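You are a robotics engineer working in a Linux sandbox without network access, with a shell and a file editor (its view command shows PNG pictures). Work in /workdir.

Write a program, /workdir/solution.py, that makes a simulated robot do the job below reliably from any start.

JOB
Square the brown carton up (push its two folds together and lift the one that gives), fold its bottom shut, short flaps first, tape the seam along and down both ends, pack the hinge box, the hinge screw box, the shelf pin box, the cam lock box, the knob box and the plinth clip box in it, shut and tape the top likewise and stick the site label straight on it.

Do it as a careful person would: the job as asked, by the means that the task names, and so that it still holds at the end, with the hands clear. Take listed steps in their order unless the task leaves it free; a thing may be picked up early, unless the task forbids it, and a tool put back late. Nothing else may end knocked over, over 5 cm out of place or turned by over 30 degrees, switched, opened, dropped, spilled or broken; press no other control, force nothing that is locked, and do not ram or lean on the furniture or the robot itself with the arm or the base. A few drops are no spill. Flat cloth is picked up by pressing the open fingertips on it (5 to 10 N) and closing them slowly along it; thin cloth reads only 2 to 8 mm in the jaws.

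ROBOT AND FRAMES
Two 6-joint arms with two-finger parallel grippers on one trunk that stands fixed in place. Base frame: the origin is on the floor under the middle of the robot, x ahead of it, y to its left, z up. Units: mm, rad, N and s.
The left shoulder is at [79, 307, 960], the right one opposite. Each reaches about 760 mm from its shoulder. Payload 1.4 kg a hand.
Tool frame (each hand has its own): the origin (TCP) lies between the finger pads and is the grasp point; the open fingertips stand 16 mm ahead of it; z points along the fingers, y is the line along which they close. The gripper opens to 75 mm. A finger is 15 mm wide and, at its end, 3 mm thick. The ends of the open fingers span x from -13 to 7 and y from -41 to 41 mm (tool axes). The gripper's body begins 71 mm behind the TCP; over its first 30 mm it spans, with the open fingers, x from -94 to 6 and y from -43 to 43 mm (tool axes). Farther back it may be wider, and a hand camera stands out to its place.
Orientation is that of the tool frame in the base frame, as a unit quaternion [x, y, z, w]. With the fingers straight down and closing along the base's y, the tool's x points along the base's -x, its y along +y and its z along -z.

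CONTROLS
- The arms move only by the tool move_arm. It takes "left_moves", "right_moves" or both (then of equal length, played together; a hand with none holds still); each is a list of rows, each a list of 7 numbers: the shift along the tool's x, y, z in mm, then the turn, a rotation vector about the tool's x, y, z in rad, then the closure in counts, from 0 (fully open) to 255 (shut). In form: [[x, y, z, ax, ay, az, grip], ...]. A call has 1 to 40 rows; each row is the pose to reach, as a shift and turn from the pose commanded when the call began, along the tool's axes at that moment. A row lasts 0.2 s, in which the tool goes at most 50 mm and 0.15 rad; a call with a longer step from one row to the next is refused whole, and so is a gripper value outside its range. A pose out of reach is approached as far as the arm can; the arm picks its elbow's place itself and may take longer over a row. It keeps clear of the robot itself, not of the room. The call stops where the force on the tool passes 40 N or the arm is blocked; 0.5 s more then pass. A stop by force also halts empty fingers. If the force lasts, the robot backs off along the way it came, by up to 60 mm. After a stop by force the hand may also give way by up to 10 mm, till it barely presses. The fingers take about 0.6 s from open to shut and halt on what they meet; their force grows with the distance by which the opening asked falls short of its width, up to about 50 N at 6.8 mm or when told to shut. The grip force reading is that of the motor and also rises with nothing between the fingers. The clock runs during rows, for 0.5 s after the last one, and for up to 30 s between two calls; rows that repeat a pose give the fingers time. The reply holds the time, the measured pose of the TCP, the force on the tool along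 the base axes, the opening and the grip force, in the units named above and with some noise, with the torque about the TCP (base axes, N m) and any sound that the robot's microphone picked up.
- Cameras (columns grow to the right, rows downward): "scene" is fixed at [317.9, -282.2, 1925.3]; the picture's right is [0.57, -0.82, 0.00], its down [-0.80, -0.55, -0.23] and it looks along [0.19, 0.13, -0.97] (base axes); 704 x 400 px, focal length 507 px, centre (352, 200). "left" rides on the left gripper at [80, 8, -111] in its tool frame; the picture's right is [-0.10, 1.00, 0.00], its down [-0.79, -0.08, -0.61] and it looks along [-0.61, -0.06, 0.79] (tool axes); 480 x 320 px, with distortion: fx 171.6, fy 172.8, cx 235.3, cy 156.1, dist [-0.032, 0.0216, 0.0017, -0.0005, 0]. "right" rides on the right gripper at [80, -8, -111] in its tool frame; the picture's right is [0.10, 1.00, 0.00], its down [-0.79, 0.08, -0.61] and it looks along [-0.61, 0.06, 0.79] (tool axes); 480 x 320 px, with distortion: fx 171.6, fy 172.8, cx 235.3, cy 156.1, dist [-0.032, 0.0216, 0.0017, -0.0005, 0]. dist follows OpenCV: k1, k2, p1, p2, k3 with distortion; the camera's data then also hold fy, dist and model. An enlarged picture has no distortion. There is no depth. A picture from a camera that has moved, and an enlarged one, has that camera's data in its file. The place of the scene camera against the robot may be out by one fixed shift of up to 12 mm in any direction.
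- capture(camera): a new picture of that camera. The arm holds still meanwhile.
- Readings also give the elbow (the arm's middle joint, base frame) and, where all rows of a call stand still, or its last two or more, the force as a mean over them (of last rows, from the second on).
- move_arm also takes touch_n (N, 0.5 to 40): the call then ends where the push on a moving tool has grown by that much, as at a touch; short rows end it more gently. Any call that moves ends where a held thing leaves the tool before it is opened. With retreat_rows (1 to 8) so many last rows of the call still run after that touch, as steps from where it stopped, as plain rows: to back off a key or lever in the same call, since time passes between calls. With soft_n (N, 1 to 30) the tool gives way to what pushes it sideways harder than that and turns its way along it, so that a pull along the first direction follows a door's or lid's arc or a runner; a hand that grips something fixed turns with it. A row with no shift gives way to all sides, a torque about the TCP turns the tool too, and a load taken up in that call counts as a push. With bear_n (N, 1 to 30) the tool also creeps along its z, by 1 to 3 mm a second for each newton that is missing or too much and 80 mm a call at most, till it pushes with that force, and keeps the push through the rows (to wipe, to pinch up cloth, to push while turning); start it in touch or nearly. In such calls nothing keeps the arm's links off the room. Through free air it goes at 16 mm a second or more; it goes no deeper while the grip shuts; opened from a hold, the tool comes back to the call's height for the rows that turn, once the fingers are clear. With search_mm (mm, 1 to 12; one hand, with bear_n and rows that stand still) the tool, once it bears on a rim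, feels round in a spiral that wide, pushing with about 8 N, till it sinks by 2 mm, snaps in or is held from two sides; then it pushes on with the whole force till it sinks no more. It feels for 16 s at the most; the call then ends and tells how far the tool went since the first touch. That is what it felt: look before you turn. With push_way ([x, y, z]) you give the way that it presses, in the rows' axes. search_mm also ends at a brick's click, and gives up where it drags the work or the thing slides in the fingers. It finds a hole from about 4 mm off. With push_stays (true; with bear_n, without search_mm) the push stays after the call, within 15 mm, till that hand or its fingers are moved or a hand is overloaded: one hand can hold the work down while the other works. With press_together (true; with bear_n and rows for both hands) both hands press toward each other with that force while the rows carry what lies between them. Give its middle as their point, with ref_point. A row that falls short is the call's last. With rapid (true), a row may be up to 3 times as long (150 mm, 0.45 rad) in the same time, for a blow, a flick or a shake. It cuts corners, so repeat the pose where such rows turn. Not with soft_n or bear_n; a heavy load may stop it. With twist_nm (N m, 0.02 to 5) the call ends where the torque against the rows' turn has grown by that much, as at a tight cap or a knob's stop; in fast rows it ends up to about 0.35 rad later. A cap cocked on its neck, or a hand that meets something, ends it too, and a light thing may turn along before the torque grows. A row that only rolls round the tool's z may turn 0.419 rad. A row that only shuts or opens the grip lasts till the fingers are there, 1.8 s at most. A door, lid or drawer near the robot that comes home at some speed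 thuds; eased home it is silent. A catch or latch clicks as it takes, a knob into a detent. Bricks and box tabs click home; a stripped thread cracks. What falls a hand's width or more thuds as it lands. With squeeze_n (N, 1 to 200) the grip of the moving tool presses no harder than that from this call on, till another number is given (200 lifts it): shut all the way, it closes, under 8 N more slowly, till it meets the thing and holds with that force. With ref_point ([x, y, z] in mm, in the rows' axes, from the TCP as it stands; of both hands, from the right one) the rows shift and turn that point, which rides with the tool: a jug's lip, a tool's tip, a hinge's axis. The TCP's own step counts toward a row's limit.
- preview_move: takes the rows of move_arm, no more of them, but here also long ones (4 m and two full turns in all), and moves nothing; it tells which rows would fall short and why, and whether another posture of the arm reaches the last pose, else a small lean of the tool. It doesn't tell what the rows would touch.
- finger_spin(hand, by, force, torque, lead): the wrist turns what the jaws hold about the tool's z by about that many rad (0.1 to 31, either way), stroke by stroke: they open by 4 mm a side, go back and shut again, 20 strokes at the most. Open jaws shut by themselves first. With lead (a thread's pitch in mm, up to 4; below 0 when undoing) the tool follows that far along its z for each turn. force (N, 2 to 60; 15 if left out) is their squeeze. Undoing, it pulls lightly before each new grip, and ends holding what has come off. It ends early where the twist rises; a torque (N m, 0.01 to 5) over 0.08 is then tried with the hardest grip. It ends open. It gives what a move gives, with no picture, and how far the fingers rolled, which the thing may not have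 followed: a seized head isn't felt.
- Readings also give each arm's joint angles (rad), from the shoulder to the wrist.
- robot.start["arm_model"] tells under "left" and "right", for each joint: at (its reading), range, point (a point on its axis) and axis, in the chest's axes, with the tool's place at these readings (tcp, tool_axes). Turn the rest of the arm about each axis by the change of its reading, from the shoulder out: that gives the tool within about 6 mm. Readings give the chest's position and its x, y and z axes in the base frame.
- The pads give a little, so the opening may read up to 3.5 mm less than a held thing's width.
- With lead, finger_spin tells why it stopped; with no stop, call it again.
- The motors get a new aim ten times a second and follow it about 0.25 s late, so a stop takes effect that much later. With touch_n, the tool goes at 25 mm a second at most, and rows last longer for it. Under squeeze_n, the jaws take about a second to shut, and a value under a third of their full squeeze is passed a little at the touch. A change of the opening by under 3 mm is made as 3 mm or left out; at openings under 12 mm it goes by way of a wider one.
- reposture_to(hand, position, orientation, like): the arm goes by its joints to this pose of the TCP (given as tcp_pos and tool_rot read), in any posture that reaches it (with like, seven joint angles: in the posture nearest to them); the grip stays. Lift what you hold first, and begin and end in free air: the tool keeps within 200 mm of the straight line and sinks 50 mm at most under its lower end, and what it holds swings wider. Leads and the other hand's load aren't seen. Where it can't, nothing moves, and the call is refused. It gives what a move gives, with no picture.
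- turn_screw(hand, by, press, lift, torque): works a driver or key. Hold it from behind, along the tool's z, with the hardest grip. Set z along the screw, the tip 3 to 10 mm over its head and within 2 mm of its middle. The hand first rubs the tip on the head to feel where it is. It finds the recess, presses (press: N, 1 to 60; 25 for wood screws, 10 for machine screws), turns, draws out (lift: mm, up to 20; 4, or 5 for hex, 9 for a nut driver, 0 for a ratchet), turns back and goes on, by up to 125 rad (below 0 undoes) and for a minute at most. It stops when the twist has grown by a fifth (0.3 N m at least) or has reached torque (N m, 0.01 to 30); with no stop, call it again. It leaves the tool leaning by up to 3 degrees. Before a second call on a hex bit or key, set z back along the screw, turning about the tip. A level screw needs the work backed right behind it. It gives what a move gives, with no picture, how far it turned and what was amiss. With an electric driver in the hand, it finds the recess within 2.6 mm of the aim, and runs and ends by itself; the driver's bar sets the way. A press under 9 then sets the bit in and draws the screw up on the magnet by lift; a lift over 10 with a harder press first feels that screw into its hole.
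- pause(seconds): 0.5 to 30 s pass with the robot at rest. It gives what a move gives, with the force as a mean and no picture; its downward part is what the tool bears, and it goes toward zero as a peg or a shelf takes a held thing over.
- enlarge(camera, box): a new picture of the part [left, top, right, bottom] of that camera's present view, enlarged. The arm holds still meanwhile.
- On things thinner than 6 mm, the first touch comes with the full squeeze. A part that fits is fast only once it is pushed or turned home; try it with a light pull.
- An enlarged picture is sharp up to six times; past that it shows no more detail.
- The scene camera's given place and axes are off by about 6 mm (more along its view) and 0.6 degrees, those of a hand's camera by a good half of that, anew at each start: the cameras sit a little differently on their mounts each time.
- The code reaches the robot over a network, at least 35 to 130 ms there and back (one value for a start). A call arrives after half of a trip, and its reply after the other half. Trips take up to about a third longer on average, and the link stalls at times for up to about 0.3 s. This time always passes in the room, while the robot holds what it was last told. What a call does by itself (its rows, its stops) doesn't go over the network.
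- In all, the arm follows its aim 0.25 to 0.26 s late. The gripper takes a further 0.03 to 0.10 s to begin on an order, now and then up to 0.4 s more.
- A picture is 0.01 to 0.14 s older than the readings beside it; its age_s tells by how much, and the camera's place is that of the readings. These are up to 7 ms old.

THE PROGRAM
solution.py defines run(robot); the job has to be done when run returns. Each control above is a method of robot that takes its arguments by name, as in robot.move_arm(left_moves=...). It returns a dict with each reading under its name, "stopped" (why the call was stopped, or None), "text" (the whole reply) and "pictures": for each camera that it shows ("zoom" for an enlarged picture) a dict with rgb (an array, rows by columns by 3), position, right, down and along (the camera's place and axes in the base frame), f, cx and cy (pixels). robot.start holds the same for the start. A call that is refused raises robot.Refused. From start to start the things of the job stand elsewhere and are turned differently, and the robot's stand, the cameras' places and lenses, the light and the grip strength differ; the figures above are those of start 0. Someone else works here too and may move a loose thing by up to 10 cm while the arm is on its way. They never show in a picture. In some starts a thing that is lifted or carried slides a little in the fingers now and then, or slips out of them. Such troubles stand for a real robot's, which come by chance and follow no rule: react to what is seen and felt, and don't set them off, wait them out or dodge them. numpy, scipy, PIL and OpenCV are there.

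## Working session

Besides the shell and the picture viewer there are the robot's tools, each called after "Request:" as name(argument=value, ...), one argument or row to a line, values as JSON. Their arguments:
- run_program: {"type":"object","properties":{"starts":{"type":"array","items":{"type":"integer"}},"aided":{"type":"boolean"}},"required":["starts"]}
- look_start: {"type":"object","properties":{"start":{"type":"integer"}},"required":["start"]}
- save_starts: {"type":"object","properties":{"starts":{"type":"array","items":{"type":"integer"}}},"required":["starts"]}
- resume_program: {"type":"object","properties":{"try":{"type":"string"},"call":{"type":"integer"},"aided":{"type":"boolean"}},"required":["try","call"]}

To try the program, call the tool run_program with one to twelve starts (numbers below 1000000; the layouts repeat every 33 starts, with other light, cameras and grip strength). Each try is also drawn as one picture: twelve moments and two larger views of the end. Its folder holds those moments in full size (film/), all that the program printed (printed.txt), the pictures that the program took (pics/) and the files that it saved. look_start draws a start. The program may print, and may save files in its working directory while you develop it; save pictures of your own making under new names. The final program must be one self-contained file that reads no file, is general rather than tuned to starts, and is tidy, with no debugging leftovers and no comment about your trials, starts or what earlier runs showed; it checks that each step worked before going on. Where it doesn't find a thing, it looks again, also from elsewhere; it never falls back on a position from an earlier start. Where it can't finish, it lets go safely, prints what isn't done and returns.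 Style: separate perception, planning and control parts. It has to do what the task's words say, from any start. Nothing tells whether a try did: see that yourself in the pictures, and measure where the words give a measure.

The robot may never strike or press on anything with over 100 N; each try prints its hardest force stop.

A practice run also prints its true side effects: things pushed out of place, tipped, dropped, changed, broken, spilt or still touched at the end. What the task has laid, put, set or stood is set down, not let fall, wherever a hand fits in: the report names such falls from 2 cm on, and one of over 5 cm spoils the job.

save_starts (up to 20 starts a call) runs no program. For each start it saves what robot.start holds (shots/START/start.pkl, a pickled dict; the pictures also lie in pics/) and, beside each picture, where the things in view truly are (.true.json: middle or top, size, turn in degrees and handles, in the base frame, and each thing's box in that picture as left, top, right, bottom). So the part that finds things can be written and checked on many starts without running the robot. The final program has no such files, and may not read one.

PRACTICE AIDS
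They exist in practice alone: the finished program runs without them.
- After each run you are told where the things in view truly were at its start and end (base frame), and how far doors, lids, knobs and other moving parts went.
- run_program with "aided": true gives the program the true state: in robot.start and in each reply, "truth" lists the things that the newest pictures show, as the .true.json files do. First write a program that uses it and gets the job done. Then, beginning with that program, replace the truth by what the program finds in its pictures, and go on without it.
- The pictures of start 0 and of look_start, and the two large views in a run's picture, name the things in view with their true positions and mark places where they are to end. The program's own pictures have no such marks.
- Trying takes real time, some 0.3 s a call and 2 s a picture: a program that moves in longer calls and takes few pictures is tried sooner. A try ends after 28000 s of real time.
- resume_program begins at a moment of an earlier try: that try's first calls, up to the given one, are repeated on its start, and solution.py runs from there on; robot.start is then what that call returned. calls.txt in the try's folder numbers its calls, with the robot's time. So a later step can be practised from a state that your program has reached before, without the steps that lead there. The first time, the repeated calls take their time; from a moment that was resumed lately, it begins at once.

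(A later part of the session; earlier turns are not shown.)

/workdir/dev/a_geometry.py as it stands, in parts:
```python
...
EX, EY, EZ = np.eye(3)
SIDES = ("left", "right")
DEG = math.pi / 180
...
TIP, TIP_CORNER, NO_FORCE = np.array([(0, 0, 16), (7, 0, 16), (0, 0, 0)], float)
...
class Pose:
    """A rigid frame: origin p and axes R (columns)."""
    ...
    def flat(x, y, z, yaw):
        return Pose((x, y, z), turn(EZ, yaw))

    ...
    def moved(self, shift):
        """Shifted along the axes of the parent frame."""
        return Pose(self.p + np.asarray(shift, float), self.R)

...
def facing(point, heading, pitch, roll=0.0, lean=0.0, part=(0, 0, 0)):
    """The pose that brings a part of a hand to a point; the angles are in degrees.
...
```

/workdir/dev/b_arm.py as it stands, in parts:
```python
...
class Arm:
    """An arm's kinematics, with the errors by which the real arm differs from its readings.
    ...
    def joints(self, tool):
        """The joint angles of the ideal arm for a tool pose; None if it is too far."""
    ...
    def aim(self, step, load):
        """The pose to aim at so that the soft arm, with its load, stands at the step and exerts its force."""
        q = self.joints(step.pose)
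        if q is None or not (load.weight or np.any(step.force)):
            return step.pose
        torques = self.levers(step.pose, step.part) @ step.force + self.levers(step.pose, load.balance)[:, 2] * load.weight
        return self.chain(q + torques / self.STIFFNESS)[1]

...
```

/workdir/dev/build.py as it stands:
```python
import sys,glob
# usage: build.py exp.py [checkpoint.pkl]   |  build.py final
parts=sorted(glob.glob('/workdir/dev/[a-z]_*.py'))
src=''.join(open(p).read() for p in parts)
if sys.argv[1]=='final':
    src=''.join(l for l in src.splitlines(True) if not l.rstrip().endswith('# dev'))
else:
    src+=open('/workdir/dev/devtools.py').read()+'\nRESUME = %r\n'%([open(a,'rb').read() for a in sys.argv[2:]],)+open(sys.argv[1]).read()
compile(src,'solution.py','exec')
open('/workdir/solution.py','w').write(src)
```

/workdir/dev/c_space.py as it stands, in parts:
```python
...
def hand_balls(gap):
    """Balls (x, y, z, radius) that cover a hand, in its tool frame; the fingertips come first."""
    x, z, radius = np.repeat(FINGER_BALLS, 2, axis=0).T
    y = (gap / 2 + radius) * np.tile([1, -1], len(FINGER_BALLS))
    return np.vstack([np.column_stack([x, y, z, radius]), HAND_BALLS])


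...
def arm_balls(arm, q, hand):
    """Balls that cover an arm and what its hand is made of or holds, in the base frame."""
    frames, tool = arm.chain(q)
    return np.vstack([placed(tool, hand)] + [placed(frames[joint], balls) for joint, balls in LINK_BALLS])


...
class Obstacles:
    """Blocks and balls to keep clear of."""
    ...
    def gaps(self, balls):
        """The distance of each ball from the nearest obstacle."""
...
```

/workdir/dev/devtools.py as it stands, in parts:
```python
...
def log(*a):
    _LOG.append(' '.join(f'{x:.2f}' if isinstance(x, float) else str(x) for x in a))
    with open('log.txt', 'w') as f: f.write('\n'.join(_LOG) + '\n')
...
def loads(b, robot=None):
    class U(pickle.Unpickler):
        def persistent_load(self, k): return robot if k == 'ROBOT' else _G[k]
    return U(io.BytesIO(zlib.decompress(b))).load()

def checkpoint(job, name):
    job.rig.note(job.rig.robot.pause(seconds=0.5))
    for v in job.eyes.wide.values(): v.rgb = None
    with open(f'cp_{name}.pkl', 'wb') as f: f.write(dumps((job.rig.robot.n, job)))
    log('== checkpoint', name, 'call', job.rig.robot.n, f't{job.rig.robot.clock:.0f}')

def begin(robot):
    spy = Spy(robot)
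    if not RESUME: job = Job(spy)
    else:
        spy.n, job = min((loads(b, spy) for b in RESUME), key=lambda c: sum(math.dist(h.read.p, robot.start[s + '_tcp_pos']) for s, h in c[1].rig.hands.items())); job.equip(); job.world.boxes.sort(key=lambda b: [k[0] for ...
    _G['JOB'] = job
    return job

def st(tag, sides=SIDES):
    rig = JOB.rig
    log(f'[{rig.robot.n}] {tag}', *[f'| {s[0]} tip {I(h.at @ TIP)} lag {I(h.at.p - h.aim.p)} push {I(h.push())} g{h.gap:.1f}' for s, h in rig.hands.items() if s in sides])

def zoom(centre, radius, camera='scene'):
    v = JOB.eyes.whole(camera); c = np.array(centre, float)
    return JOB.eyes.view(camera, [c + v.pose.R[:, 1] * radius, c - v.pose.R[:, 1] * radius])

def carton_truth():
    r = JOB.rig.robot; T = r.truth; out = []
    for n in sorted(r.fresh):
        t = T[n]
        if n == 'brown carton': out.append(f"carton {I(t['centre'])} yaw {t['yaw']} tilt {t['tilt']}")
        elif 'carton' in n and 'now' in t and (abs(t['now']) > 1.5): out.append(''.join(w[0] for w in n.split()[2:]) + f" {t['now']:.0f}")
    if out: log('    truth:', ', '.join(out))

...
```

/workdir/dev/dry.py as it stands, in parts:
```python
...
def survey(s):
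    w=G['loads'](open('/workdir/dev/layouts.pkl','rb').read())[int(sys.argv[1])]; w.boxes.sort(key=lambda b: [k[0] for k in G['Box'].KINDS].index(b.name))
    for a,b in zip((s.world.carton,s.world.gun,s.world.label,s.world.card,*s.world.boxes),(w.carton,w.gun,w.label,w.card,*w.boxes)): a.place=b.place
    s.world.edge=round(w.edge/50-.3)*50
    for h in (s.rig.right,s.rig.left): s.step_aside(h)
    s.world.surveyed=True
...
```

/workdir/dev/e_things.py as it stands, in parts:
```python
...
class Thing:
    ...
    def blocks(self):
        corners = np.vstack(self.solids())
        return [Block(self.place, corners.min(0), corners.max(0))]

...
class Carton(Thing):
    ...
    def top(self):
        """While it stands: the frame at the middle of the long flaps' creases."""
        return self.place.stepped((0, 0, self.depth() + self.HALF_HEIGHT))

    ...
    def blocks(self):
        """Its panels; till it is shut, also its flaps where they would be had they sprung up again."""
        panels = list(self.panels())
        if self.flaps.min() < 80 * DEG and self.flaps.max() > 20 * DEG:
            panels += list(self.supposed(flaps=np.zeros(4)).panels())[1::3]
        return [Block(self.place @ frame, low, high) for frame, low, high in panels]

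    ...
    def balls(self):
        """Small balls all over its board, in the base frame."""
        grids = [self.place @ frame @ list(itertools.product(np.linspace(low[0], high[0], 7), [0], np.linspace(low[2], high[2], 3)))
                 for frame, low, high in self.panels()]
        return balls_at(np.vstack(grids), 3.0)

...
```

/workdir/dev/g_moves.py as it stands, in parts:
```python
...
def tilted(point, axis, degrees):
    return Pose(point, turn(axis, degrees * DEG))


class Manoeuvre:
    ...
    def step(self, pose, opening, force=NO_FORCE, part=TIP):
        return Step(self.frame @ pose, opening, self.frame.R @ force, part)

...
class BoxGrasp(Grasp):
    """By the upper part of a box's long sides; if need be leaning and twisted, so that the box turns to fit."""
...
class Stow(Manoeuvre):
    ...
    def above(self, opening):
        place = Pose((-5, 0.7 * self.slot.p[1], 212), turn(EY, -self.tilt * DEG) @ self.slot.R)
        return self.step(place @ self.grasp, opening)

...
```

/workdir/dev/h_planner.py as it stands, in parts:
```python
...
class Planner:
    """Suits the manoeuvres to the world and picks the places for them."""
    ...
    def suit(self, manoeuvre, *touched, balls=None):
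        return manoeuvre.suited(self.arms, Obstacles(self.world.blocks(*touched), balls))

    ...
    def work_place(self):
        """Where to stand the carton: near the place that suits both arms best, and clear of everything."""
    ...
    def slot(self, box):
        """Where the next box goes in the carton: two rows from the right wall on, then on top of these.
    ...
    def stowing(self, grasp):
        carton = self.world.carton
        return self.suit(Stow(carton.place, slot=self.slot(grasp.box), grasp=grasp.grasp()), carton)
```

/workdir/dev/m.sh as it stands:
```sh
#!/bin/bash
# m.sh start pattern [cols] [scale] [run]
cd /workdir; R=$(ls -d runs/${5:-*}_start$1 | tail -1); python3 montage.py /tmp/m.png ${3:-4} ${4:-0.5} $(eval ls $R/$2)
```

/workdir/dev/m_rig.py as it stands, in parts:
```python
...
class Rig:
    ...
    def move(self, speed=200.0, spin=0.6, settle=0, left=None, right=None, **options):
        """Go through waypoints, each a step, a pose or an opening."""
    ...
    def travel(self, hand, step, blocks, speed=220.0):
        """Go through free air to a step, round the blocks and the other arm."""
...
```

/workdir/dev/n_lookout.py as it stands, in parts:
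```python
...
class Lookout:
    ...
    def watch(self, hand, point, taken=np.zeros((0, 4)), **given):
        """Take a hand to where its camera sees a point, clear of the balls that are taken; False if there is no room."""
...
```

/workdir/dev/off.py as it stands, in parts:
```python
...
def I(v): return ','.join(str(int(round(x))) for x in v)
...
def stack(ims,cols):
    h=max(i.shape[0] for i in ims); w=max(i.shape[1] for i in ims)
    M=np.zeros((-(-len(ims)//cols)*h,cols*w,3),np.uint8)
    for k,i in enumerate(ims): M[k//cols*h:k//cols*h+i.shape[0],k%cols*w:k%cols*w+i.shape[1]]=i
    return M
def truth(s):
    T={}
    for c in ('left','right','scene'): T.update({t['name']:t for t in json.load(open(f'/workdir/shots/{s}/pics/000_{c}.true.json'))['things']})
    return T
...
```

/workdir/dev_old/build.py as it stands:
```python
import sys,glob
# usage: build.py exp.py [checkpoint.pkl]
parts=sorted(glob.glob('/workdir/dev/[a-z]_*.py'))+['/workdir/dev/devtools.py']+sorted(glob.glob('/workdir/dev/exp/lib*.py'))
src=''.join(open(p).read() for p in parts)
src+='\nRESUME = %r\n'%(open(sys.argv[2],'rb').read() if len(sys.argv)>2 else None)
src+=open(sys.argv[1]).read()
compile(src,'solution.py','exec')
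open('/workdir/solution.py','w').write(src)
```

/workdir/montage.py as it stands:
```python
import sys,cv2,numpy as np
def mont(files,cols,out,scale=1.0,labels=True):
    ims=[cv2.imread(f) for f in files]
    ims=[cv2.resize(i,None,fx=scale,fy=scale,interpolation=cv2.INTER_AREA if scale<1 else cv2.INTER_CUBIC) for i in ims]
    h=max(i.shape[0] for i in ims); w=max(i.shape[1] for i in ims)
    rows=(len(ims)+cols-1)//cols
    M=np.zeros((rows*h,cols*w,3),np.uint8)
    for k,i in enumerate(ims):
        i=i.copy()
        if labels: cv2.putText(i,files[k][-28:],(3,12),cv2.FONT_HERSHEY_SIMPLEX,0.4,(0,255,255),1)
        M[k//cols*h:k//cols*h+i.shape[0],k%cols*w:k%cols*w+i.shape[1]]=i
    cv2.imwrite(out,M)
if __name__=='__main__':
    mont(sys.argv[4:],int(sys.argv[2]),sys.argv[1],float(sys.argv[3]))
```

View /tmp/m.png

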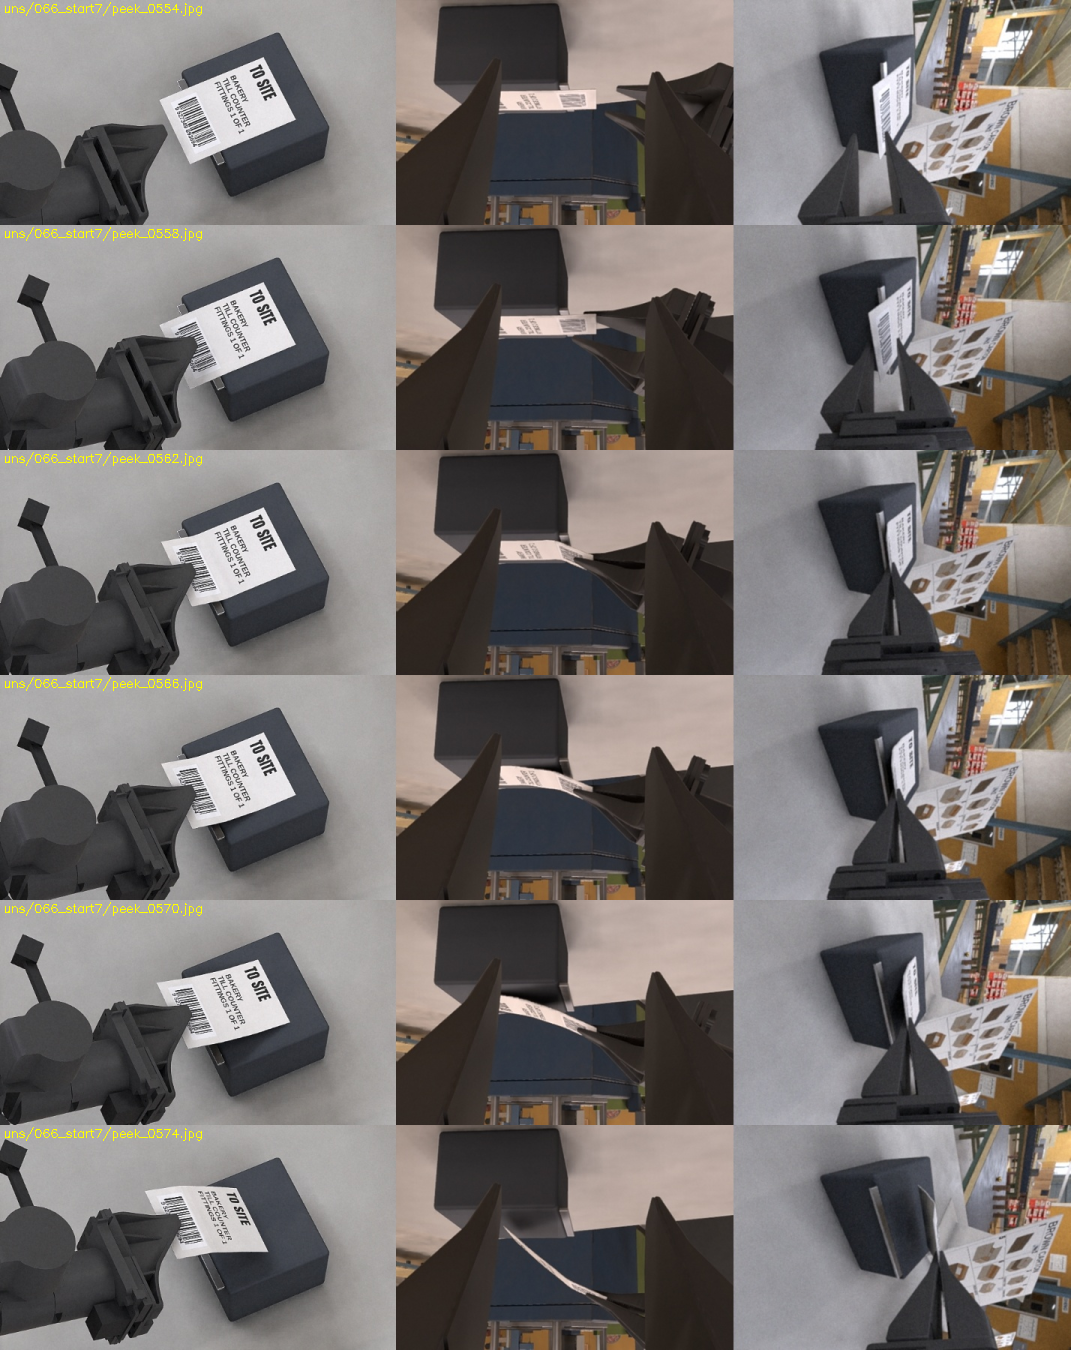

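```bash
cd /workdir/dev
cat > q4.py <<'E'
from off import *
L=loads(open('layouts.pkl','rb').read()); A={s:Arm(s) for s in SIDES}
def pinch(point,pitch,twist,roll): return tilted(point,EY,pitch)@facing((0,0,0),twist,0,roll,part=TIP_CORNER)
class LG(Manoeuvre):
    choices=dict(pitch=(15,25,35,5,45))
    def at(self,back,up,opening): return self.step(pinch((-39-back,0,75+up),self.pitch,self.twist,self.roll),opening)
    def outline(self): return [self.at(30,0,24),self.at(8,0,24),self.at(0,60,0)]
class LA(Manoeuvre):
    choices=dict(pitch=(25,35,45),way=(-90,90),x=(-42,42))
    def at(self,up,opening,back=0): return self.step(Pose.flat(self.x,0,0,self.way*DEG)@pinch((-39-back,0,6+up),self.pitch,self.twist,self.roll),opening)
    def outline(self): return [self.at(60,0,-20),self.at(6,0),self.at(12,10,30)]
for s in range(20):
    w=L[s]; w.edge=round(w.edge/50-.3)*50; w.surveyed=True; w.gun.taken_from=None; P=Planner(A,w)
    vars(w.carton).update(place=P.work_place(),lying=False,spread=math.pi/2,other_end_shut=True,flaps=np.full(4,math.pi/2))
    for b in w.boxes: b.loose=False
    if s not in (0,1,3,6,12,16,19): continue
    print(s,I(w.label.place.p[:2]),round(w.label.place.yaw/DEG),I(w.carton.place.p[:2]),'card',I(w.card.place.p[:2]))
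    for side in SIDES:
      for roll in (90,-90):
        print('   ',side[0],f'{roll:3}',' '.join(f'{t}:{max(-.9,P.suit(LG(w.label.place,side=side,twist=t,roll=roll)).ease):4.1f}/{max(-.9,P.suit(LA(w.carton.top(),side=side,twist=t,roll=roll)).ease):4.1f}' for t in (-90,-75,-60,-45,-30,-15,0,15,30,45,60,90)).replace('-0.9','  . '))
E
OMP_NUM_THREADS=1 python3 q4.py
```

```text
0 665,-25 0 490,-285 card 814,-430
    l  90 -90: 1.0/  .  -75: 1.0/  .  -60: 0.8/  .  -45: 1.0/  .  -30: 1.0/ 0.9 -15: 0.8/ 1.0 0: 0.9/ 1.0 15:  . / 0.8 30:  . / 0.5 45:  . /  .  60:  . /  .  90:  . /  . 
    l -90 -90:  . /  .  -75:  . /  .  -60:-0.5/  .  -45: 0.8/  .  -30: 1.0/  .  -15: 0.8/-0.3 0: 1.0/ 1.0 15:-0.1/ 1.0 30:  . / 1.0 45:  . / 1.0 60:  . / 1.0 90:  . /  . 
    r  90 -90:  . /  .  -75:  . / 1.0 -60:  . / 1.0 -45:  . / 1.0 -30: 1.0/ 1.0 -15: 0.8/  .  0: 0.9/  .  15:-0.6/  .  30: 0.1/  .  45:-0.5/  .  60:  . /  .  90:  . /  . 
    r -90 -90:  . /  .  -75:  . /  .  -60:  . /  .  -45:  . /  .  -30:  . /  .  -15: 0.8/  .  0: 1.0/ 1.0 15: 0.4/ 1.0 30: 0.2/ 1.0 45: 0.3/ 1.0 60: 0.3/ 1.0 90:  . /  . 
1 574,140 20 460,-255 card 670,-178
    l  90 -90:  . /  .  -75: 0.4/  .  -60: 0.4/  .  -45: 0.6/ 0.1 -30: 0.6/ 0.9 -15: 0.8/ 1.0 0: 1.0/ 1.0 15: 0.8/ 0.8 30:  . / 0.5 45:  . /-0.1 60:  . /  .  90:  . /  . 
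    l -90 -90:  . /  .  -75:  . /  .  -60:-0.5/  .  -45: 0.7/  .  -30: 0.8/  .  -15: 0.6/ 0.8 0: 0.6/ 1.0 15: 0.7/ 1.0 30:  . / 1.0 45:  . / 1.0 60:  . / 1.0 90:  . /  . 
    r  90 -90:  . /  .  -75:  . / 1.0 -60:  . / 1.0 -45:  . / 1.0 -30: 1.0/ 1.0 -15: 0.8/  .  0: 1.0/  .  15: 0.8/  .  30: 0.8/  .  45: 0.5/  .  60:-0.5/  .  90:  . /  . 
    r -90 -90:  . /  .  -75:  . /  .  -60:  . /  .  -45:  . /  .  -30: 0.4/  .  -15: 0.8/  .  0: 1.0/ 1.0 15: 0.8/ 1.0 30: 0.8/ 1.0 45: 0.8/ 1.0 60: 0.8/ 0.8 90:  . /  . 
3 726,-72 28 475,-270 card 820,-364
    l  90 -90: 1.0/  .  -75: 1.0/  .  -60: 0.7/  .  -45: 0.3/ 0.1 -30:  . / 0.9 -15:  . / 1.0 0:  . / 1.0 15:  . / 0.8 30:  . / 0.5 45:  . /-0.1 60:  . /  .  90:  . /  . 
    l -90 -90:  . /  .  -75:  . /  .  -60:-0.7/  .  -45: 0.5/  .  -30: 0.1/  .  -15:-0.2/ 0.2 0:  . / 1.0 15:  . / 1.0 30:  . / 1.0 45:  . / 1.0 60:  . / 1.0 90:  . /  . 
    r  90 -90:  . /  .  -75: 0.6/ 1.0 -60: 0.7/ 1.0 -45: 0.4/ 1.0 -30: 0.4/ 1.0 -15: 0.4/  .  0: 0.4/  .  15: 0.5/  .  30: 0.2/  .  45:  . /  .  60:  . /  .  90:  . /  . 
    r -90 -90:  . /  .  -75:  . /  .  -60:  . /  .  -45: 0.7/  .  -30: 0.8/  .  -15: 0.7/  .  0: 0.4/ 1.0 15: 0.4/ 1.0 30: 0.4/ 1.0 45: 0.0/ 1.0 60:  . / 0.9 90:  . /  . 
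6 610,3 35 460,-255 card 676,-304
    l  90 -90: 0.3/  .  -75: 0.6/  .  -60: 0.8/  .  -45: 0.4/ 0.1 -30: 0.2/ 0.9 -15:  . / 1.0 0:  . / 1.0 15:  . / 0.8 30:  . / 0.5 45:  . /-0.1 60:  . /  .  90:  . /  . 
    l -90 -90:  . /  .  -75:  . /  .  -60:-0.7/  .  -45: 0.8/  .  -30:-0.2/  .  -15:-0.8/ 0.8 0:  . / 1.0 15:  . / 1.0 30:  . / 1.0 45:  . / 1.0 60:  . / 1.0 90:  . /  . 
    r  90 -90:  . /  .  -75: 0.1/ 1.0 -60: 0.8/ 1.0 -45: 0.4/ 1.0 -30: 0.2/ 1.0 -15: 0.2/  .  0: 0.2/  .  15: 0.1/  .  30: 0.2/  .  45: 0.4/  .  60:  . /  .  90:  . /  . 
    r -90 -90:  . /  .  -75:  . /  .  -60:-0.5/  .  -45: 0.8/  .  -30: 0.8/  .  -15: 0.7/  .  0: 0.4/ 1.0 15: 0.2/ 1.0 30:-0.0/ 1.0 45: 0.1/ 1.0 60:  . / 0.8 90:  . /  . 
12 727,-18 32 475,-255 card 784,-382
    l  90 -90: 1.0/  .  -75: 1.0/  .  -60: 0.8/  .  -45: 0.6/  .  -30:  . / 0.8 -15:  . / 1.0 0:  . / 1.0 15:  . / 0.8 30:  . / 0.5 45:  . /-0.1 60:  . /  .  90:  . /  . 
    l -90 -90:  . /  .  -75:  . /  .  -60:-0.7/  .  -45: 0.4/  .  -30: 0.5/  .  -15: 0.7/ 0.8 0:  . / 1.0 15:  . / 1.0 30:  . / 1.0 45:  . / 1.0 60:  . / 1.0 90:  . /  . 
    r  90 -90:  . /  .  -75: 0.7/ 1.0 -60: 0.8/ 1.0 -45: 0.6/ 1.0 -30: 0.3/ 1.0 -15: 0.4/  .  0: 0.4/  .  15: 0.6/  .  30:  . /  .  45:  . /  .  60:  . /  .  90:  . /  . 
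    r -90 -90:  . /  .  -75:  . /  .  -60:  . /  .  -45: 0.4/  .  -30: 0.8/  .  -15: 0.7/  .  0: 0.4/ 1.0 15: 0.4/ 1.0 30: 0.3/ 1.0 45: 0.5/ 1.0 60:  . / 1.0 90:  . /  . 
16 672,-73 -5 460,-285 card 766,-472
    l  90 -90: 1.0/  .  -75: 1.0/  .  -60: 0.8/  .  -45: 1.0/ 0.2 -30: 1.0/ 1.0 -15: 0.5/ 1.0 0:  . / 1.0 15:  . / 0.8 30:  . / 0.5 45:  . /-0.1 60:  . /  .  90:  . /  . 
    l -90 -90:  . /  .  -75:  . /  .  -60:-0.5/  .  -45: 0.8/  .  -30: 1.0/  .  -15: 0.8/ 0.3 0: 0.5/ 1.0 15:-0.6/ 1.0 30:  . / 1.0 45:  . / 1.0 60:  . / 1.0 90:  . /  . 
    r  90 -90:  . /  .  -75:  . / 1.0 -60:  . / 1.0 -45:  . / 1.0 -30: 1.0/ 1.0 -15: 0.5/  .  0: 0.2/  .  15: 0.3/  .  30: 0.3/  .  45:-0.2/  .  60:  . /  .  90:  . /  . 
    r -90 -90:  . /  .  -75:  . /  .  -60:  . /  .  -45:  . /  .  -30: 0.7/  .  -15: 0.8/ 0.2 0: 0.5/ 1.0 15: 0.4/ 1.0 30: 0.2/ 1.0 45: 0.4/ 1.0 60: 0.1/ 0.5 90:  . /  . 
19 662,26 23 460,-255 card 766,-400
    l  90 -90: 0.8/  .  -75: 0.8/  .  -60: 0.8/  .  -45: 1.0/ 0.1 -30: 1.0/ 0.9 -15: 0.6/ 1.0 0:  . / 1.0 15:  . / 0.8 30:  . / 0.5 45:  . /-0.1 60:  . /  .  90:  . /  . 
    l -90 -90:  . /  .  -75:  . /  .  -60:-0.5/  .  -45: 0.8/  .  -30: 1.0/  .  -15: 0.2/ 0.8 0:  . / 1.0 15:  . / 1.0 30:  . / 1.0 45:  . / 1.0 60:  . / 1.0 90:  . /  . 
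    r  90 -90:  . /  .  -75:  . / 1.0 -60: 0.5/ 1.0 -45: 1.0/ 1.0 -30: 1.0/ 1.0 -15: 0.6/  .  0: 0.4/  .  15: 0.5/  .  30: 0.5/  .  45: 0.7/  .  60:  . /  .  90:  . /  . 
    r -90 -90:  . /  .  -75:  . /  .  -60:  . /  .  -45: 0.1/  .  -30: 1.0/  .  -15: 0.7/  .  0: 0.7/ 1.0 15: 0.7/ 1.0 30: 0.4/ 1.0 45: 0.4/ 1.0 60: 0.4/ 0.8 90:  . /  . 
```

```bash
cd /workdir/dev && cat > exp/l2.py <<'E'
def pinch(point,pitch,twist,roll): return tilted(point,EY,pitch)@facing((0,0,0),twist,0,roll,part=TIP)
class LA(Manoeuvre):
    side='left'
    def at(self,back,up,opening): return self.step(pinch((-39-back,0,2+up),self.pitch,self.twist,self.roll),opening)
    def outline(self): return [self.at(-22,90,0),self.at(0,3,0)]
def shots(tag,c,r=90):
    ims=[]
    for cam in ('scene','right','left'):
        v=zoom(c,r,cam); ims.append(cv2.resize(v.rgb[...,::-1],None,fx=300/v.size[1],fy=300/v.size[1]))
    cv2.imwrite(f'peek_{JOB.rig.robot.n:04d}.jpg',np.hstack(ims)); st(tag,['left'])
    t=JOB.rig.robot.truth['site label']; log('    ',I(t['centre']),t['yaw'],t['tilt'],t['foot_top_z']); carton_truth()
def run(robot):
    job=begin(robot); rig,w=job.rig,job.world
    top=w.carton.top(); g=LA(top@Pose.flat(-42,0,0,-math.pi/2),pitch=25,roll=90,twist=0); c=g.frame.p+(0,0,20)
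    log(job.eyes.watch(rig.right,c+(0,0,25),g.balls(rig.left.arm),slope=28))
    rig.move(80,left=rig.left.aim.moved(EZ*70))
    rig.travel(rig.left,g.at(-22,100,0),w.blocks())
    checkpoint(job,'above'); shots('above',c)
    rig.move(40,settle=2,left=g.at(-22,55,0)); shots('touch',c)
    rig.move(40,settle=2,left=[g.at(-12,40,0),g.at(-4,22,0)]); shots('half',c)
    rig.move(40,settle=2,left=[g.at(-1,10,0),g.at(0,3,0)]); shots('down',c)
    rig.move(40,settle=4,left=[g.at(0,8,10)]); shots('open',c)
    rig.move(30,settle=2,left=[g.at(30,10,10)]); shots('back',c)
    rig.move(60,settle=2,left=[g.at(50,40,10)]); shots('away',c)
    checkpoint(job,'laid')
E
python3 build.py exp/l2.py ../runs/066_start7/cp_held.pkl
```

```text
(no output)
```

Request:
resume_program(
  try="066_start7",
  call=575,
  aided=true,
)

```text
start 7: the program ran to its end; ended at 956 s after 32 calls; force stops 0; side effects: none; picture: runs/067_start7/film.png
truly, at the start (base frame, mm): brown carton middle [411.0, -120.0, 742.0], turned -90.0 degrees; hinge box middle [405.0, 319.0, 758.0], turned -64.0 degrees; brown carton inside top [366.0, -120.0, 828.0], turned -90.0 degrees; hinge screw box middle [342.0, 158.0, 756.0], turned 165.0 degrees; shelf pin box middle [289.0, 64.0, 754.0], turned 177.0 degrees; cam lock box middle [524.0, 317.0, 757.0], turned -144.0 degrees; knob box middle [295.0, 280.0, 759.0], turned 122.0 degrees; plinth clip box middle [437.0, 108.0, 757.0], turned -72.0 degrees; site label middle [580.0, 127.0, 815.0], turned -111.0 degrees; brown carton left bottom flap middle [321.0, -84.0, 749.0], turned to 0.0 degrees (shut 90.0, open 0.0); brown carton front bottom flap middle [317.0, -119.0, 742.0], turned to 0.0 degrees (shut 90.0, open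 0.0); brown carton left wall middle [411.0, -85.0, 749.0], turned to 2.0 degrees (shut 90.0, open 0.0); brown carton back bottom flap middle [316.0, -289.0, 752.0], turned to 0.0 degrees (shut 90.0, open 0.0); brown carton left top flap middle [501.0, -86.0, 749.0], turned to 0.0 degrees (shut 90.0, open 0.0); brown carton front top flap middle [505.0, -121.0, 742.0], turned to 0.0 degrees (shut 90.0, open 0.0); brown carton back wall middle [410.0, -290.0, 752.0], turned to 178.0 degrees (shut 90.0, open 0.0)
truly, at the end (base frame, mm): site label middle [402.0, -283.0, 845.0], turned -158.0 degrees; brown carton left top flap middle [412.0, -194.0, 839.0], turned to 90.0 degrees (shut 90.0, open 0.0); brown carton left wall middle [395.0, -155.0, 792.0], turned to 89.4 degrees (shut 90.0, open 0.0); brown carton back top flap middle [402.0, -285.0, 843.0], turned to 90.2 degrees (shut 90.0, open 0.0); brown carton front top flap middle [482.0, -249.0, 843.0], turned to 90.2 degrees (shut 90.0, open 0.0); brown carton back wall middle [363.0, -301.0, 792.0], turned to 90.6 degrees (shut 90.0, open 0.0); brown carton right top flap middle [473.0, -340.0, 839.0], turned to 90.0 degrees (shut 90.0, open 0.0); brown carton right wall middle [490.0, -379.0, 792.0], turned to 89.4 degrees (shut 90.0, open 0.0); red tape gun middle [402.0, -561.0, 769.0], turned 37.0 degrees; label feeder middle [604.0, 118.0, 777.0], turned -111.0 degrees; leaflet middle [773.0, -260.0, 873.0], turned -87.0 degrees
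truly, parts that move: brown carton left bottom flap turns from 90 (shut) to 0 (open) degrees: 0 at the start, 0 to 89.7 on the way, 89.7 at the end; brown carton front bottom flap turns from 90 (shut) to 0 (open) degrees: 0 at the start, 0 to 0 on the way, 0 at the end; brown carton left wall turns from 90 (shut) to 0 (open) degrees: 2 at the start, 2 to 89.4 on the way, 89.4 at the end; brown carton back bottom flap turns from 90 (shut) to 0 (open) degrees: 0 at the start, 0 to 0 on the way, 0 at the end; brown carton left top flap turns from 90 (shut) to 0 (open) degrees: 0 at the start, 0 to 90 on the way, 90 at the end; brown carton front top flap turns from 90 (shut) to 0 (open) degrees: 0 at the start, 0 to 90.3 on the way, 90.2 at the end; brown carton back wall turns from 90 (shut) to 0 (open) degrees: 178 at the start, 90.6 to 178 on the way, 90.6 at the end; brown carton right wall turns from 90 (shut) to 0 (open) degrees: 89.4 at the start, 89.4 to 89.4 on the way, 89.4 at the end
```

```bash
cd /workdir && cat runs/067_start7/log.txt | grep -v truth | cut -c1-230; dev/m.sh 7 'peek_*.jpg' 1 0.65
```

```text
True
== checkpoint above call 579 t940
[582] above | l tip 397,-263,943 lag -2,1,-3 push 0,0,0 g0.4
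     405,-293,916 -157.00 39 [883.0, 949.0]
[586] touch | l tip 398,-265,900 lag -1,-1,-2 push -1,1,1 g0.4
     407,-297,875 -158.00 36 [844.0, 907.0]
[590] half | l tip 391,-247,867 lag 0,0,-2 push 0,0,0 g0.4
     403,-286,859 -158.00 14 [844.0, 873.0]
[594] down | l tip 390,-246,854 lag 0,-2,4 push 0,1,0 g0.8
     402,-285,853 -158.00 0 [844.0, 861.0]
[598] open | l tip 390,-246,853 lag 0,-2,-2 push -3,4,2 g9.0
     402,-284,850 -158.00 3 [844.0, 856.0]
[602] back | l tip 379,-218,853 lag 0,-1,-3 push -3,5,3 g9.0
     402,-283,845 -158.00 0 [844.0, 846.0]
[606] away | l tip 370,-198,880 lag 0,0,-6 push -3,4,2 g9.0
     402,-283,845 -158.00 0 [844.0, 846.0]
== checkpoint laid call 607 t956
```

View /tmp/m.png

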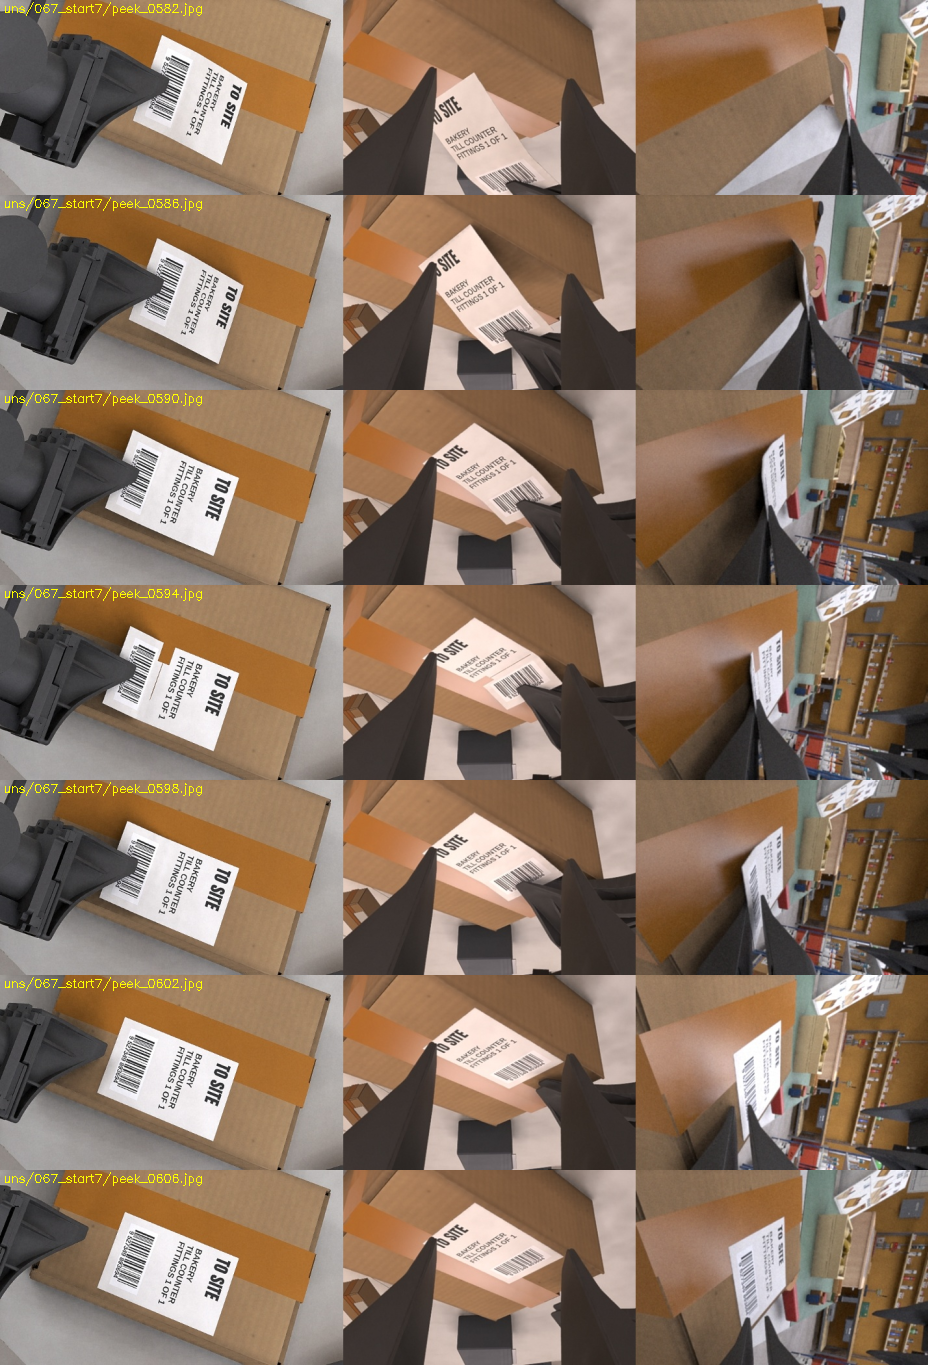

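```bash
cd /workdir; grep -n 'Stow\|down\| off\|missing' runs/065_start7/log.txt | head -30; cd dev; cat > q5.py <<'E'
from off import *
n,job=loads(open('../runs/065_start7/cp_pack.pkl','rb').read()); w=job.world; P=job.planner; c=w.carton; boxes=c.contents; arm=P.arms['right']
print(I(c.place.p),c.place.yaw/DEG,c.flaps/DEG)
for k,b in enumerate(boxes):
    c.contents=boxes[:k]; g=BoxGrasp(Pose(),box=b,pitch=55 if k<2 else 84,lean=0,twist=0); s=P.stowing(g)
    for st_ in (s.above(b.width),s.at(45,b.width),s.at(0,b.width+6)):
        q=arm.joints(st_.pose); B=arm_balls(arm,q,hand_balls(st_.opening)); G=Obstacles(c.blocks()).gaps(B)
        print(b.name,I(s.slot.p),I(q/DEG),'fingers',round(G[:20].min()),'hand',I(G[20:30]),'links',I(G[30:]))
E
OMP_NUM_THREADS=1 python3 q5.py; cat ../runs/065_start7/calls.txt | sed -n '312,316p' | cut -c1-300; ls ../runs/065_start7/film
```

```text
8:plan Stow(0) 1.00
10:[297] down | r tip 436,-339,761 lag -5,1,0 push 1,-1,-2 g51.5
11:   off [-1.7  0.4 -0.8]
12:   missing False slot 438,-340,748 -67 ([434.0, -343.0, 765.0], -156.0, 0)
17:plan Stow(0) 1.00
20:[314] down | r tip 503,-317,772 lag 9,3,13 push 1,-2,-6 g45.2
21:   off [11.5 -2.3 13. ]
23:   missing False slot 492,-321,748 -67 ([490.0, -322.0, 763.0], 24.0, 0)
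28:plan Stow(7) 1.00
30:[331] down | r tip 417,-267,755 lag -1,1,1 push 0,0,-1 g41.3
31:   off [ 1.   0.9 -0.6]
32:   missing False slot 416,-269,748 -67 ([416.0, -273.0, 758.0], 23.0, 0)
41:plan Stow(7) 1.00
44:[358] down | r tip 473,-248,771 lag 3,0,15 push 1,0,-8 g49.1
45:   off [ 4.6 -1.3 14.2]
47:   missing False slot 468,-249,748 -67 ([467.0, -253.0, 763.0], -156.0, 3)
56:plan Stow(7) 1.00
58:[385] down | r tip 424,-285,794 lag -1,-1,-1 push 0,0,-1 g45.2
59:   off [ 0.2 -0.8 -1.6]
60:   missing False slot 423,-284,783 -66 ([419.0, -285.0, 798.0], 25.0, 12)
69:plan Stow(7) 1.00
71:[412] down | r tip 474,-261,790 lag 0,0,1 push 0,0,-1 g43.3
72:   off [1.7 0.  0.7]
73:   missing False slot 472,-262,781 -66 ([472.0, -268.0, 797.0], -156.0, 3)
442,-260,741 24.15722139233441 [ 0.5 -0.6 -0.5  1.2]
hinge box -30,-72,7 8,20,83,67,-34,71 fingers 60 hand 137,163,114,111,148,145,168,146,121,83 links 238,278,315,291,272,258,247,186,183
hinge box -30,-72,7 4,25,114,27,-33,66 fingers 0 hand 22,25,59,11,18,11,29,42,42,29 links 224,259,255,212,170,126,84,35,43
hinge box -30,-72,7 4,32,116,18,-33,66 fingers -4 hand 22,22,58,10,18,11,27,42,41,29 links 205,235,224,179,134,87,42,15,16
hinge screw box 28,-76,7 8,20,84,66,-33,71 fingers 61 hand 134,160,112,108,145,143,164,143,119,81 links 238,278,314,289,270,256,244,183,180
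hinge screw box 28,-76,7 6,36,96,35,-33,69 fingers 2 hand 23,25,13,61,12,14,23,43,44,35 links 191,216,228,191,159,130,94,33,20
hinge screw box 28,-76,7 6,42,99,27,-33,69 fingers 1 hand 24,23,13,61,12,14,22,44,44,35 links 175,195,200,161,126,96,58,15,-25
shelf pin box -26,1,7 1,18,84,69,-3,67 fingers 60 hand 123,153,126,107,126,113,139,157,153,134 links 244,285,321,297,278,262,247,183,189
shelf pin box -26,1,7 1,29,105,43,-6,67 fingers 10 hand 27,29,64,16,34,16,37,47,46,2 links 214,245,249,209,171,132,98,42,35
shelf pin box -26,1,7 1,35,108,34,-6,67 fingers 6 hand 27,27,63,15,34,16,36,47,47,3 links 197,224,220,177,136,94,58,20,8
cam lock box 30,-1,7 1,18,83,69,-3,67 fingers 56 hand 124,154,127,108,126,114,140,158,154,135 links 244,285,321,297,278,263,248,184,190
cam lock box 30,-1,7 4,39,88,50,-6,70 fingers 1 hand 21,23,10,58,10,32,33,41,41,6 links 183,205,224,191,163,142,98,38,18
cam lock box 30,-1,7 4,44,91,42,-6,70 fingers -2 hand 22,21,11,59,11,32,33,42,42,7 links 169,186,198,163,132,109,58,14,-26
knob box -28,-14,42 -1,19,81,71,-3,65 fingers 60 hand 127,158,131,111,127,118,141,161,158,141 links 243,283,321,298,280,266,252,187,195
knob box -28,-14,42 -1,26,100,51,-5,65 fingers 6 hand 29,48,62,14,22,15,31,56,54,30 links 224,258,270,233,199,165,134,73,70
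knob box -28,-14,42 -1,31,105,42,-5,65 fingers 3 hand 25,26,62,14,20,14,22,45,45,17 links 211,241,245,205,166,127,92,37,33
plinth clip box 26,-14,40 -1,19,82,70,-3,66 fingers 59 hand 124,154,127,108,123,114,137,158,154,137 links 242,282,320,296,277,262,248,184,191
plinth clip box 26,-14,40 2,37,84,56,-6,68 fingers 6 hand 26,43,13,61,13,20,26,52,50,28 links 191,215,240,210,185,166,130,67,52
plinth clip box 26,-14,40 2,41,89,48,-6,68 fingers 4 hand 24,24,14,62,14,19,20,44,44,19 links 179,200,217,183,154,131,88,32,7
312 532.8 s enlarge
313 535.3 s move_arm
314 537.1 s move_arm
315 540.2 s move_arm
316 540.2 s enlarge
00_339s.png
01_385s.png
02_406s.png
03_452s.png
04_503s.png
05_561s.png
06_591s.png
07_657s.png
08_732s.png
09_813s.png
10_857s.png
11_905s.png
```

```bash
cd /workdir && sed -n '/plan Stroke/,/checkpoint tape/p' runs/065_start7/log.txt | cut -c1-150 | sed 's/heard: //; s/  */ /g' | awk '/!!/{s=$0;next}{print $0, s; s=""}'; sed -n '/plan Stroke/,/checkpoint tape/p' runs/062_start7/log.txt | grep '!!' | sed 's/heard: //; s/ *!!//' | tr '\n' ';'; sed -n '/^class Gun/,/^class Label/p' dev/e_things.py; cd dev; cat > /tmp/v.py <<'E'
import sys; sys.path.insert(0,'/workdir/dev')
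from off import *
ims=[]
for n in (542,543):
    f,v=loads(open(f'/workdir/runs/065_start7/tape_{n}.pkl','rb').read()); ims.append(cv2.convertScaleAbs(v.rgb[::-1,::-1,::-1],alpha=1.7))
cv2.imwrite('/tmp/m.png',stack(ims,2))
E
python3 /tmp/v.py
```

```text
plan Stroke() 1.00 
[501] saw carton by sl [0.36, 0.76, 0.77, 0.76] at 444,-263/23 moved 1,0/0.5 spread 91 flaps 90,90,92,88 
plan Steady(-105 12) 1.00 
 roller (-132, -54, 82) 1,4,2 trim 0,0,0 push [-0.1 5. -0.5]  !! 503 rip
 roller (-132, -54, 82) 2,0,1 trim -1,0,-1 push [-1.5 5.3 0.7] 
 roller (-132, -38, 82) 2,0,-3 trim -2,0,-1 push [-3.4 5.8 2.8]  !! 505 snap, rip
 roller (-132, -22, 82) 0,0,0 trim -3,0,0 push [-2.1 5.7 1.6] 
 roller (-132, -8, 82) 0,0,0 trim -3,0,0 push [-1.8 5.6 1.4]  !! 507 rip
 roller (-110, 12, 76) -1,0,-1 trim 0,0,0 push [ 0. 0.2 -6.7]  !! 509 rip
 roller (-108, 12, 76) 0,-1,0 trim 1,0,0 push [-0.1 0.2 -6.8] 
 roller (-85, 12, 74) 0,-8,0 trim 1,1,0 push [-1. 1.1 -5.6]  !! 511 rip
 roller (-55, 12, 72) -2,-3,0 trim 0,5,0 push [ 0.1 0.7 -6.7]  !! 512 rip
 roller (-25, 12, 71) 1,-3,0 trim 2,7,0 push [-1.4 1.4 -5.2]  !! 513 rip
 roller (4, 12, 70) 0,-2,0 trim 1,8,0 push [-1.4 1.5 -5.3]  !! 514 rip
 roller (4, 12, 70) -1,-4,0 trim 0,0,0 push [ 0.1 0.5 -7. ]  !! 515 rip
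 roller (30, 12, 63) -3,-3,-1 trim 1,2,0 push [ 0.7 0.2 -7.5]  !! 517 rip
 roller (58, 12, 54) -1,-2,0 trim 2,4,0 push [-0.3 0.8 -6.7]  !! 518 rip
 roller (82, 12, 46) -3,-2,0 trim 3,5,0 push [ 0. 0.7 -7. ]  !! 519 rip
 roller (100, 12, 42) -1,-2,0 trim 4,6,0 push [ 0.3 0.6 -7. ]  !! 520 rip
 roller (112, 12, 42) 0,1,0 trim 5,7,0 push [ 0.6 0.2 -7.2]  !! 521 rip
 roller (133, -12, 42) -1,-5,3 trim 0,0,0 push [-0.5 -4.6 -0.1]  !! 523 rip
 roller (133, -14, 42) 0,-1,3 trim 1,0,-1 push [ 1. -5.8 -1.4] 
 roller (133, -28, 42) 1,0,2 trim 0,0,-3 push [ 1.3 -6.1 -1.8]  !! 525 rip
 roller (133, -42, 41) 1,0,-1 trim 0,0,-4 push [-0.3 -5.1 -0.4]  !! 526 rip
 roller (133, -54, 40) -1,0,-1 trim -1,0,-3 push [ 0.1 -5.4 -0.4]  !! 527 snap, rip
[535] saw tape gun by r [0.52, 0.96, 0.96, 0.96] at 407,-552/39 moved -2,-2/1.5  !! 529 snap
[537] saw carton by sl [0.39, 0.86, 0.86, 0.86] at 444,-263/23 moved 0,0/0.0 spread 91 flaps 85,88,84,84 
 truth: carton 522,-233,792 yaw -67.0 tilt 90, bbf 90, btf 90, fbf 90, ftf 90, lbf 90, ltf 90, lw 89 
== checkpoint tape call 538 t893 
 213 rip; 215 rip, rip; 219 rip, rip; 222 rip, rip, rip; 224 rip, rip; 232 snap;class Gun(Thing):
    """The tape gun, lying on its side; x runs from its handle to its head."""

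    MIDDLE_HEIGHT, HANDLE_Y = 30.0, -20.0
    ROLL, ROLL_RADIUS, ROLLER = vec(31.5, 5, 30), 53.0, vec(136, -55.5, 30)
    WEIGHT, BALANCE, SQUEEZE = 4.6, vec(10, 0, 30), 200.0
    width = 22.0
    colours = ("scarlet", "amber")
    spacing, grid = 6.0, 4.0

    def __init__(self):
        roll = np.vstack([ring(self.ROLL_RADIUS, 24) + self.ROLL + EZ * z for z in (-24, 24.5)])
        super().__init__("tape gun", [roll, cuboid((-156, -31, 18), (-31, -9, 45))])

    @classmethod
    def load(cls, place):
        """The gun as the load of a hand in whose tool frame it has this place."""
        balls = [balls_at(ring(26, 6) + cls.ROLL, 33), balls_at([cls.ROLLER + EZ * z for z in (-16, 0, 16)], 14),
                 [(100, -35, 22, 20)], balls_at([(x, cls.HANDLE_Y, 30) for x in range(-50, -150, -30)], 18)]
        return Load(placed(place, np.vstack(balls)), cls.WEIGHT, place @ cls.BALANCE)

    def blocks(self):
        return [Block(self.place, (-158, -32, 0), (-20, 0, 46)), Block(self.place, (-20, -45, 0), (82, 57, 58)),
                Block(self.place, (80, -70, 0), (150, -20, 58))]


class Label(Thing):
```

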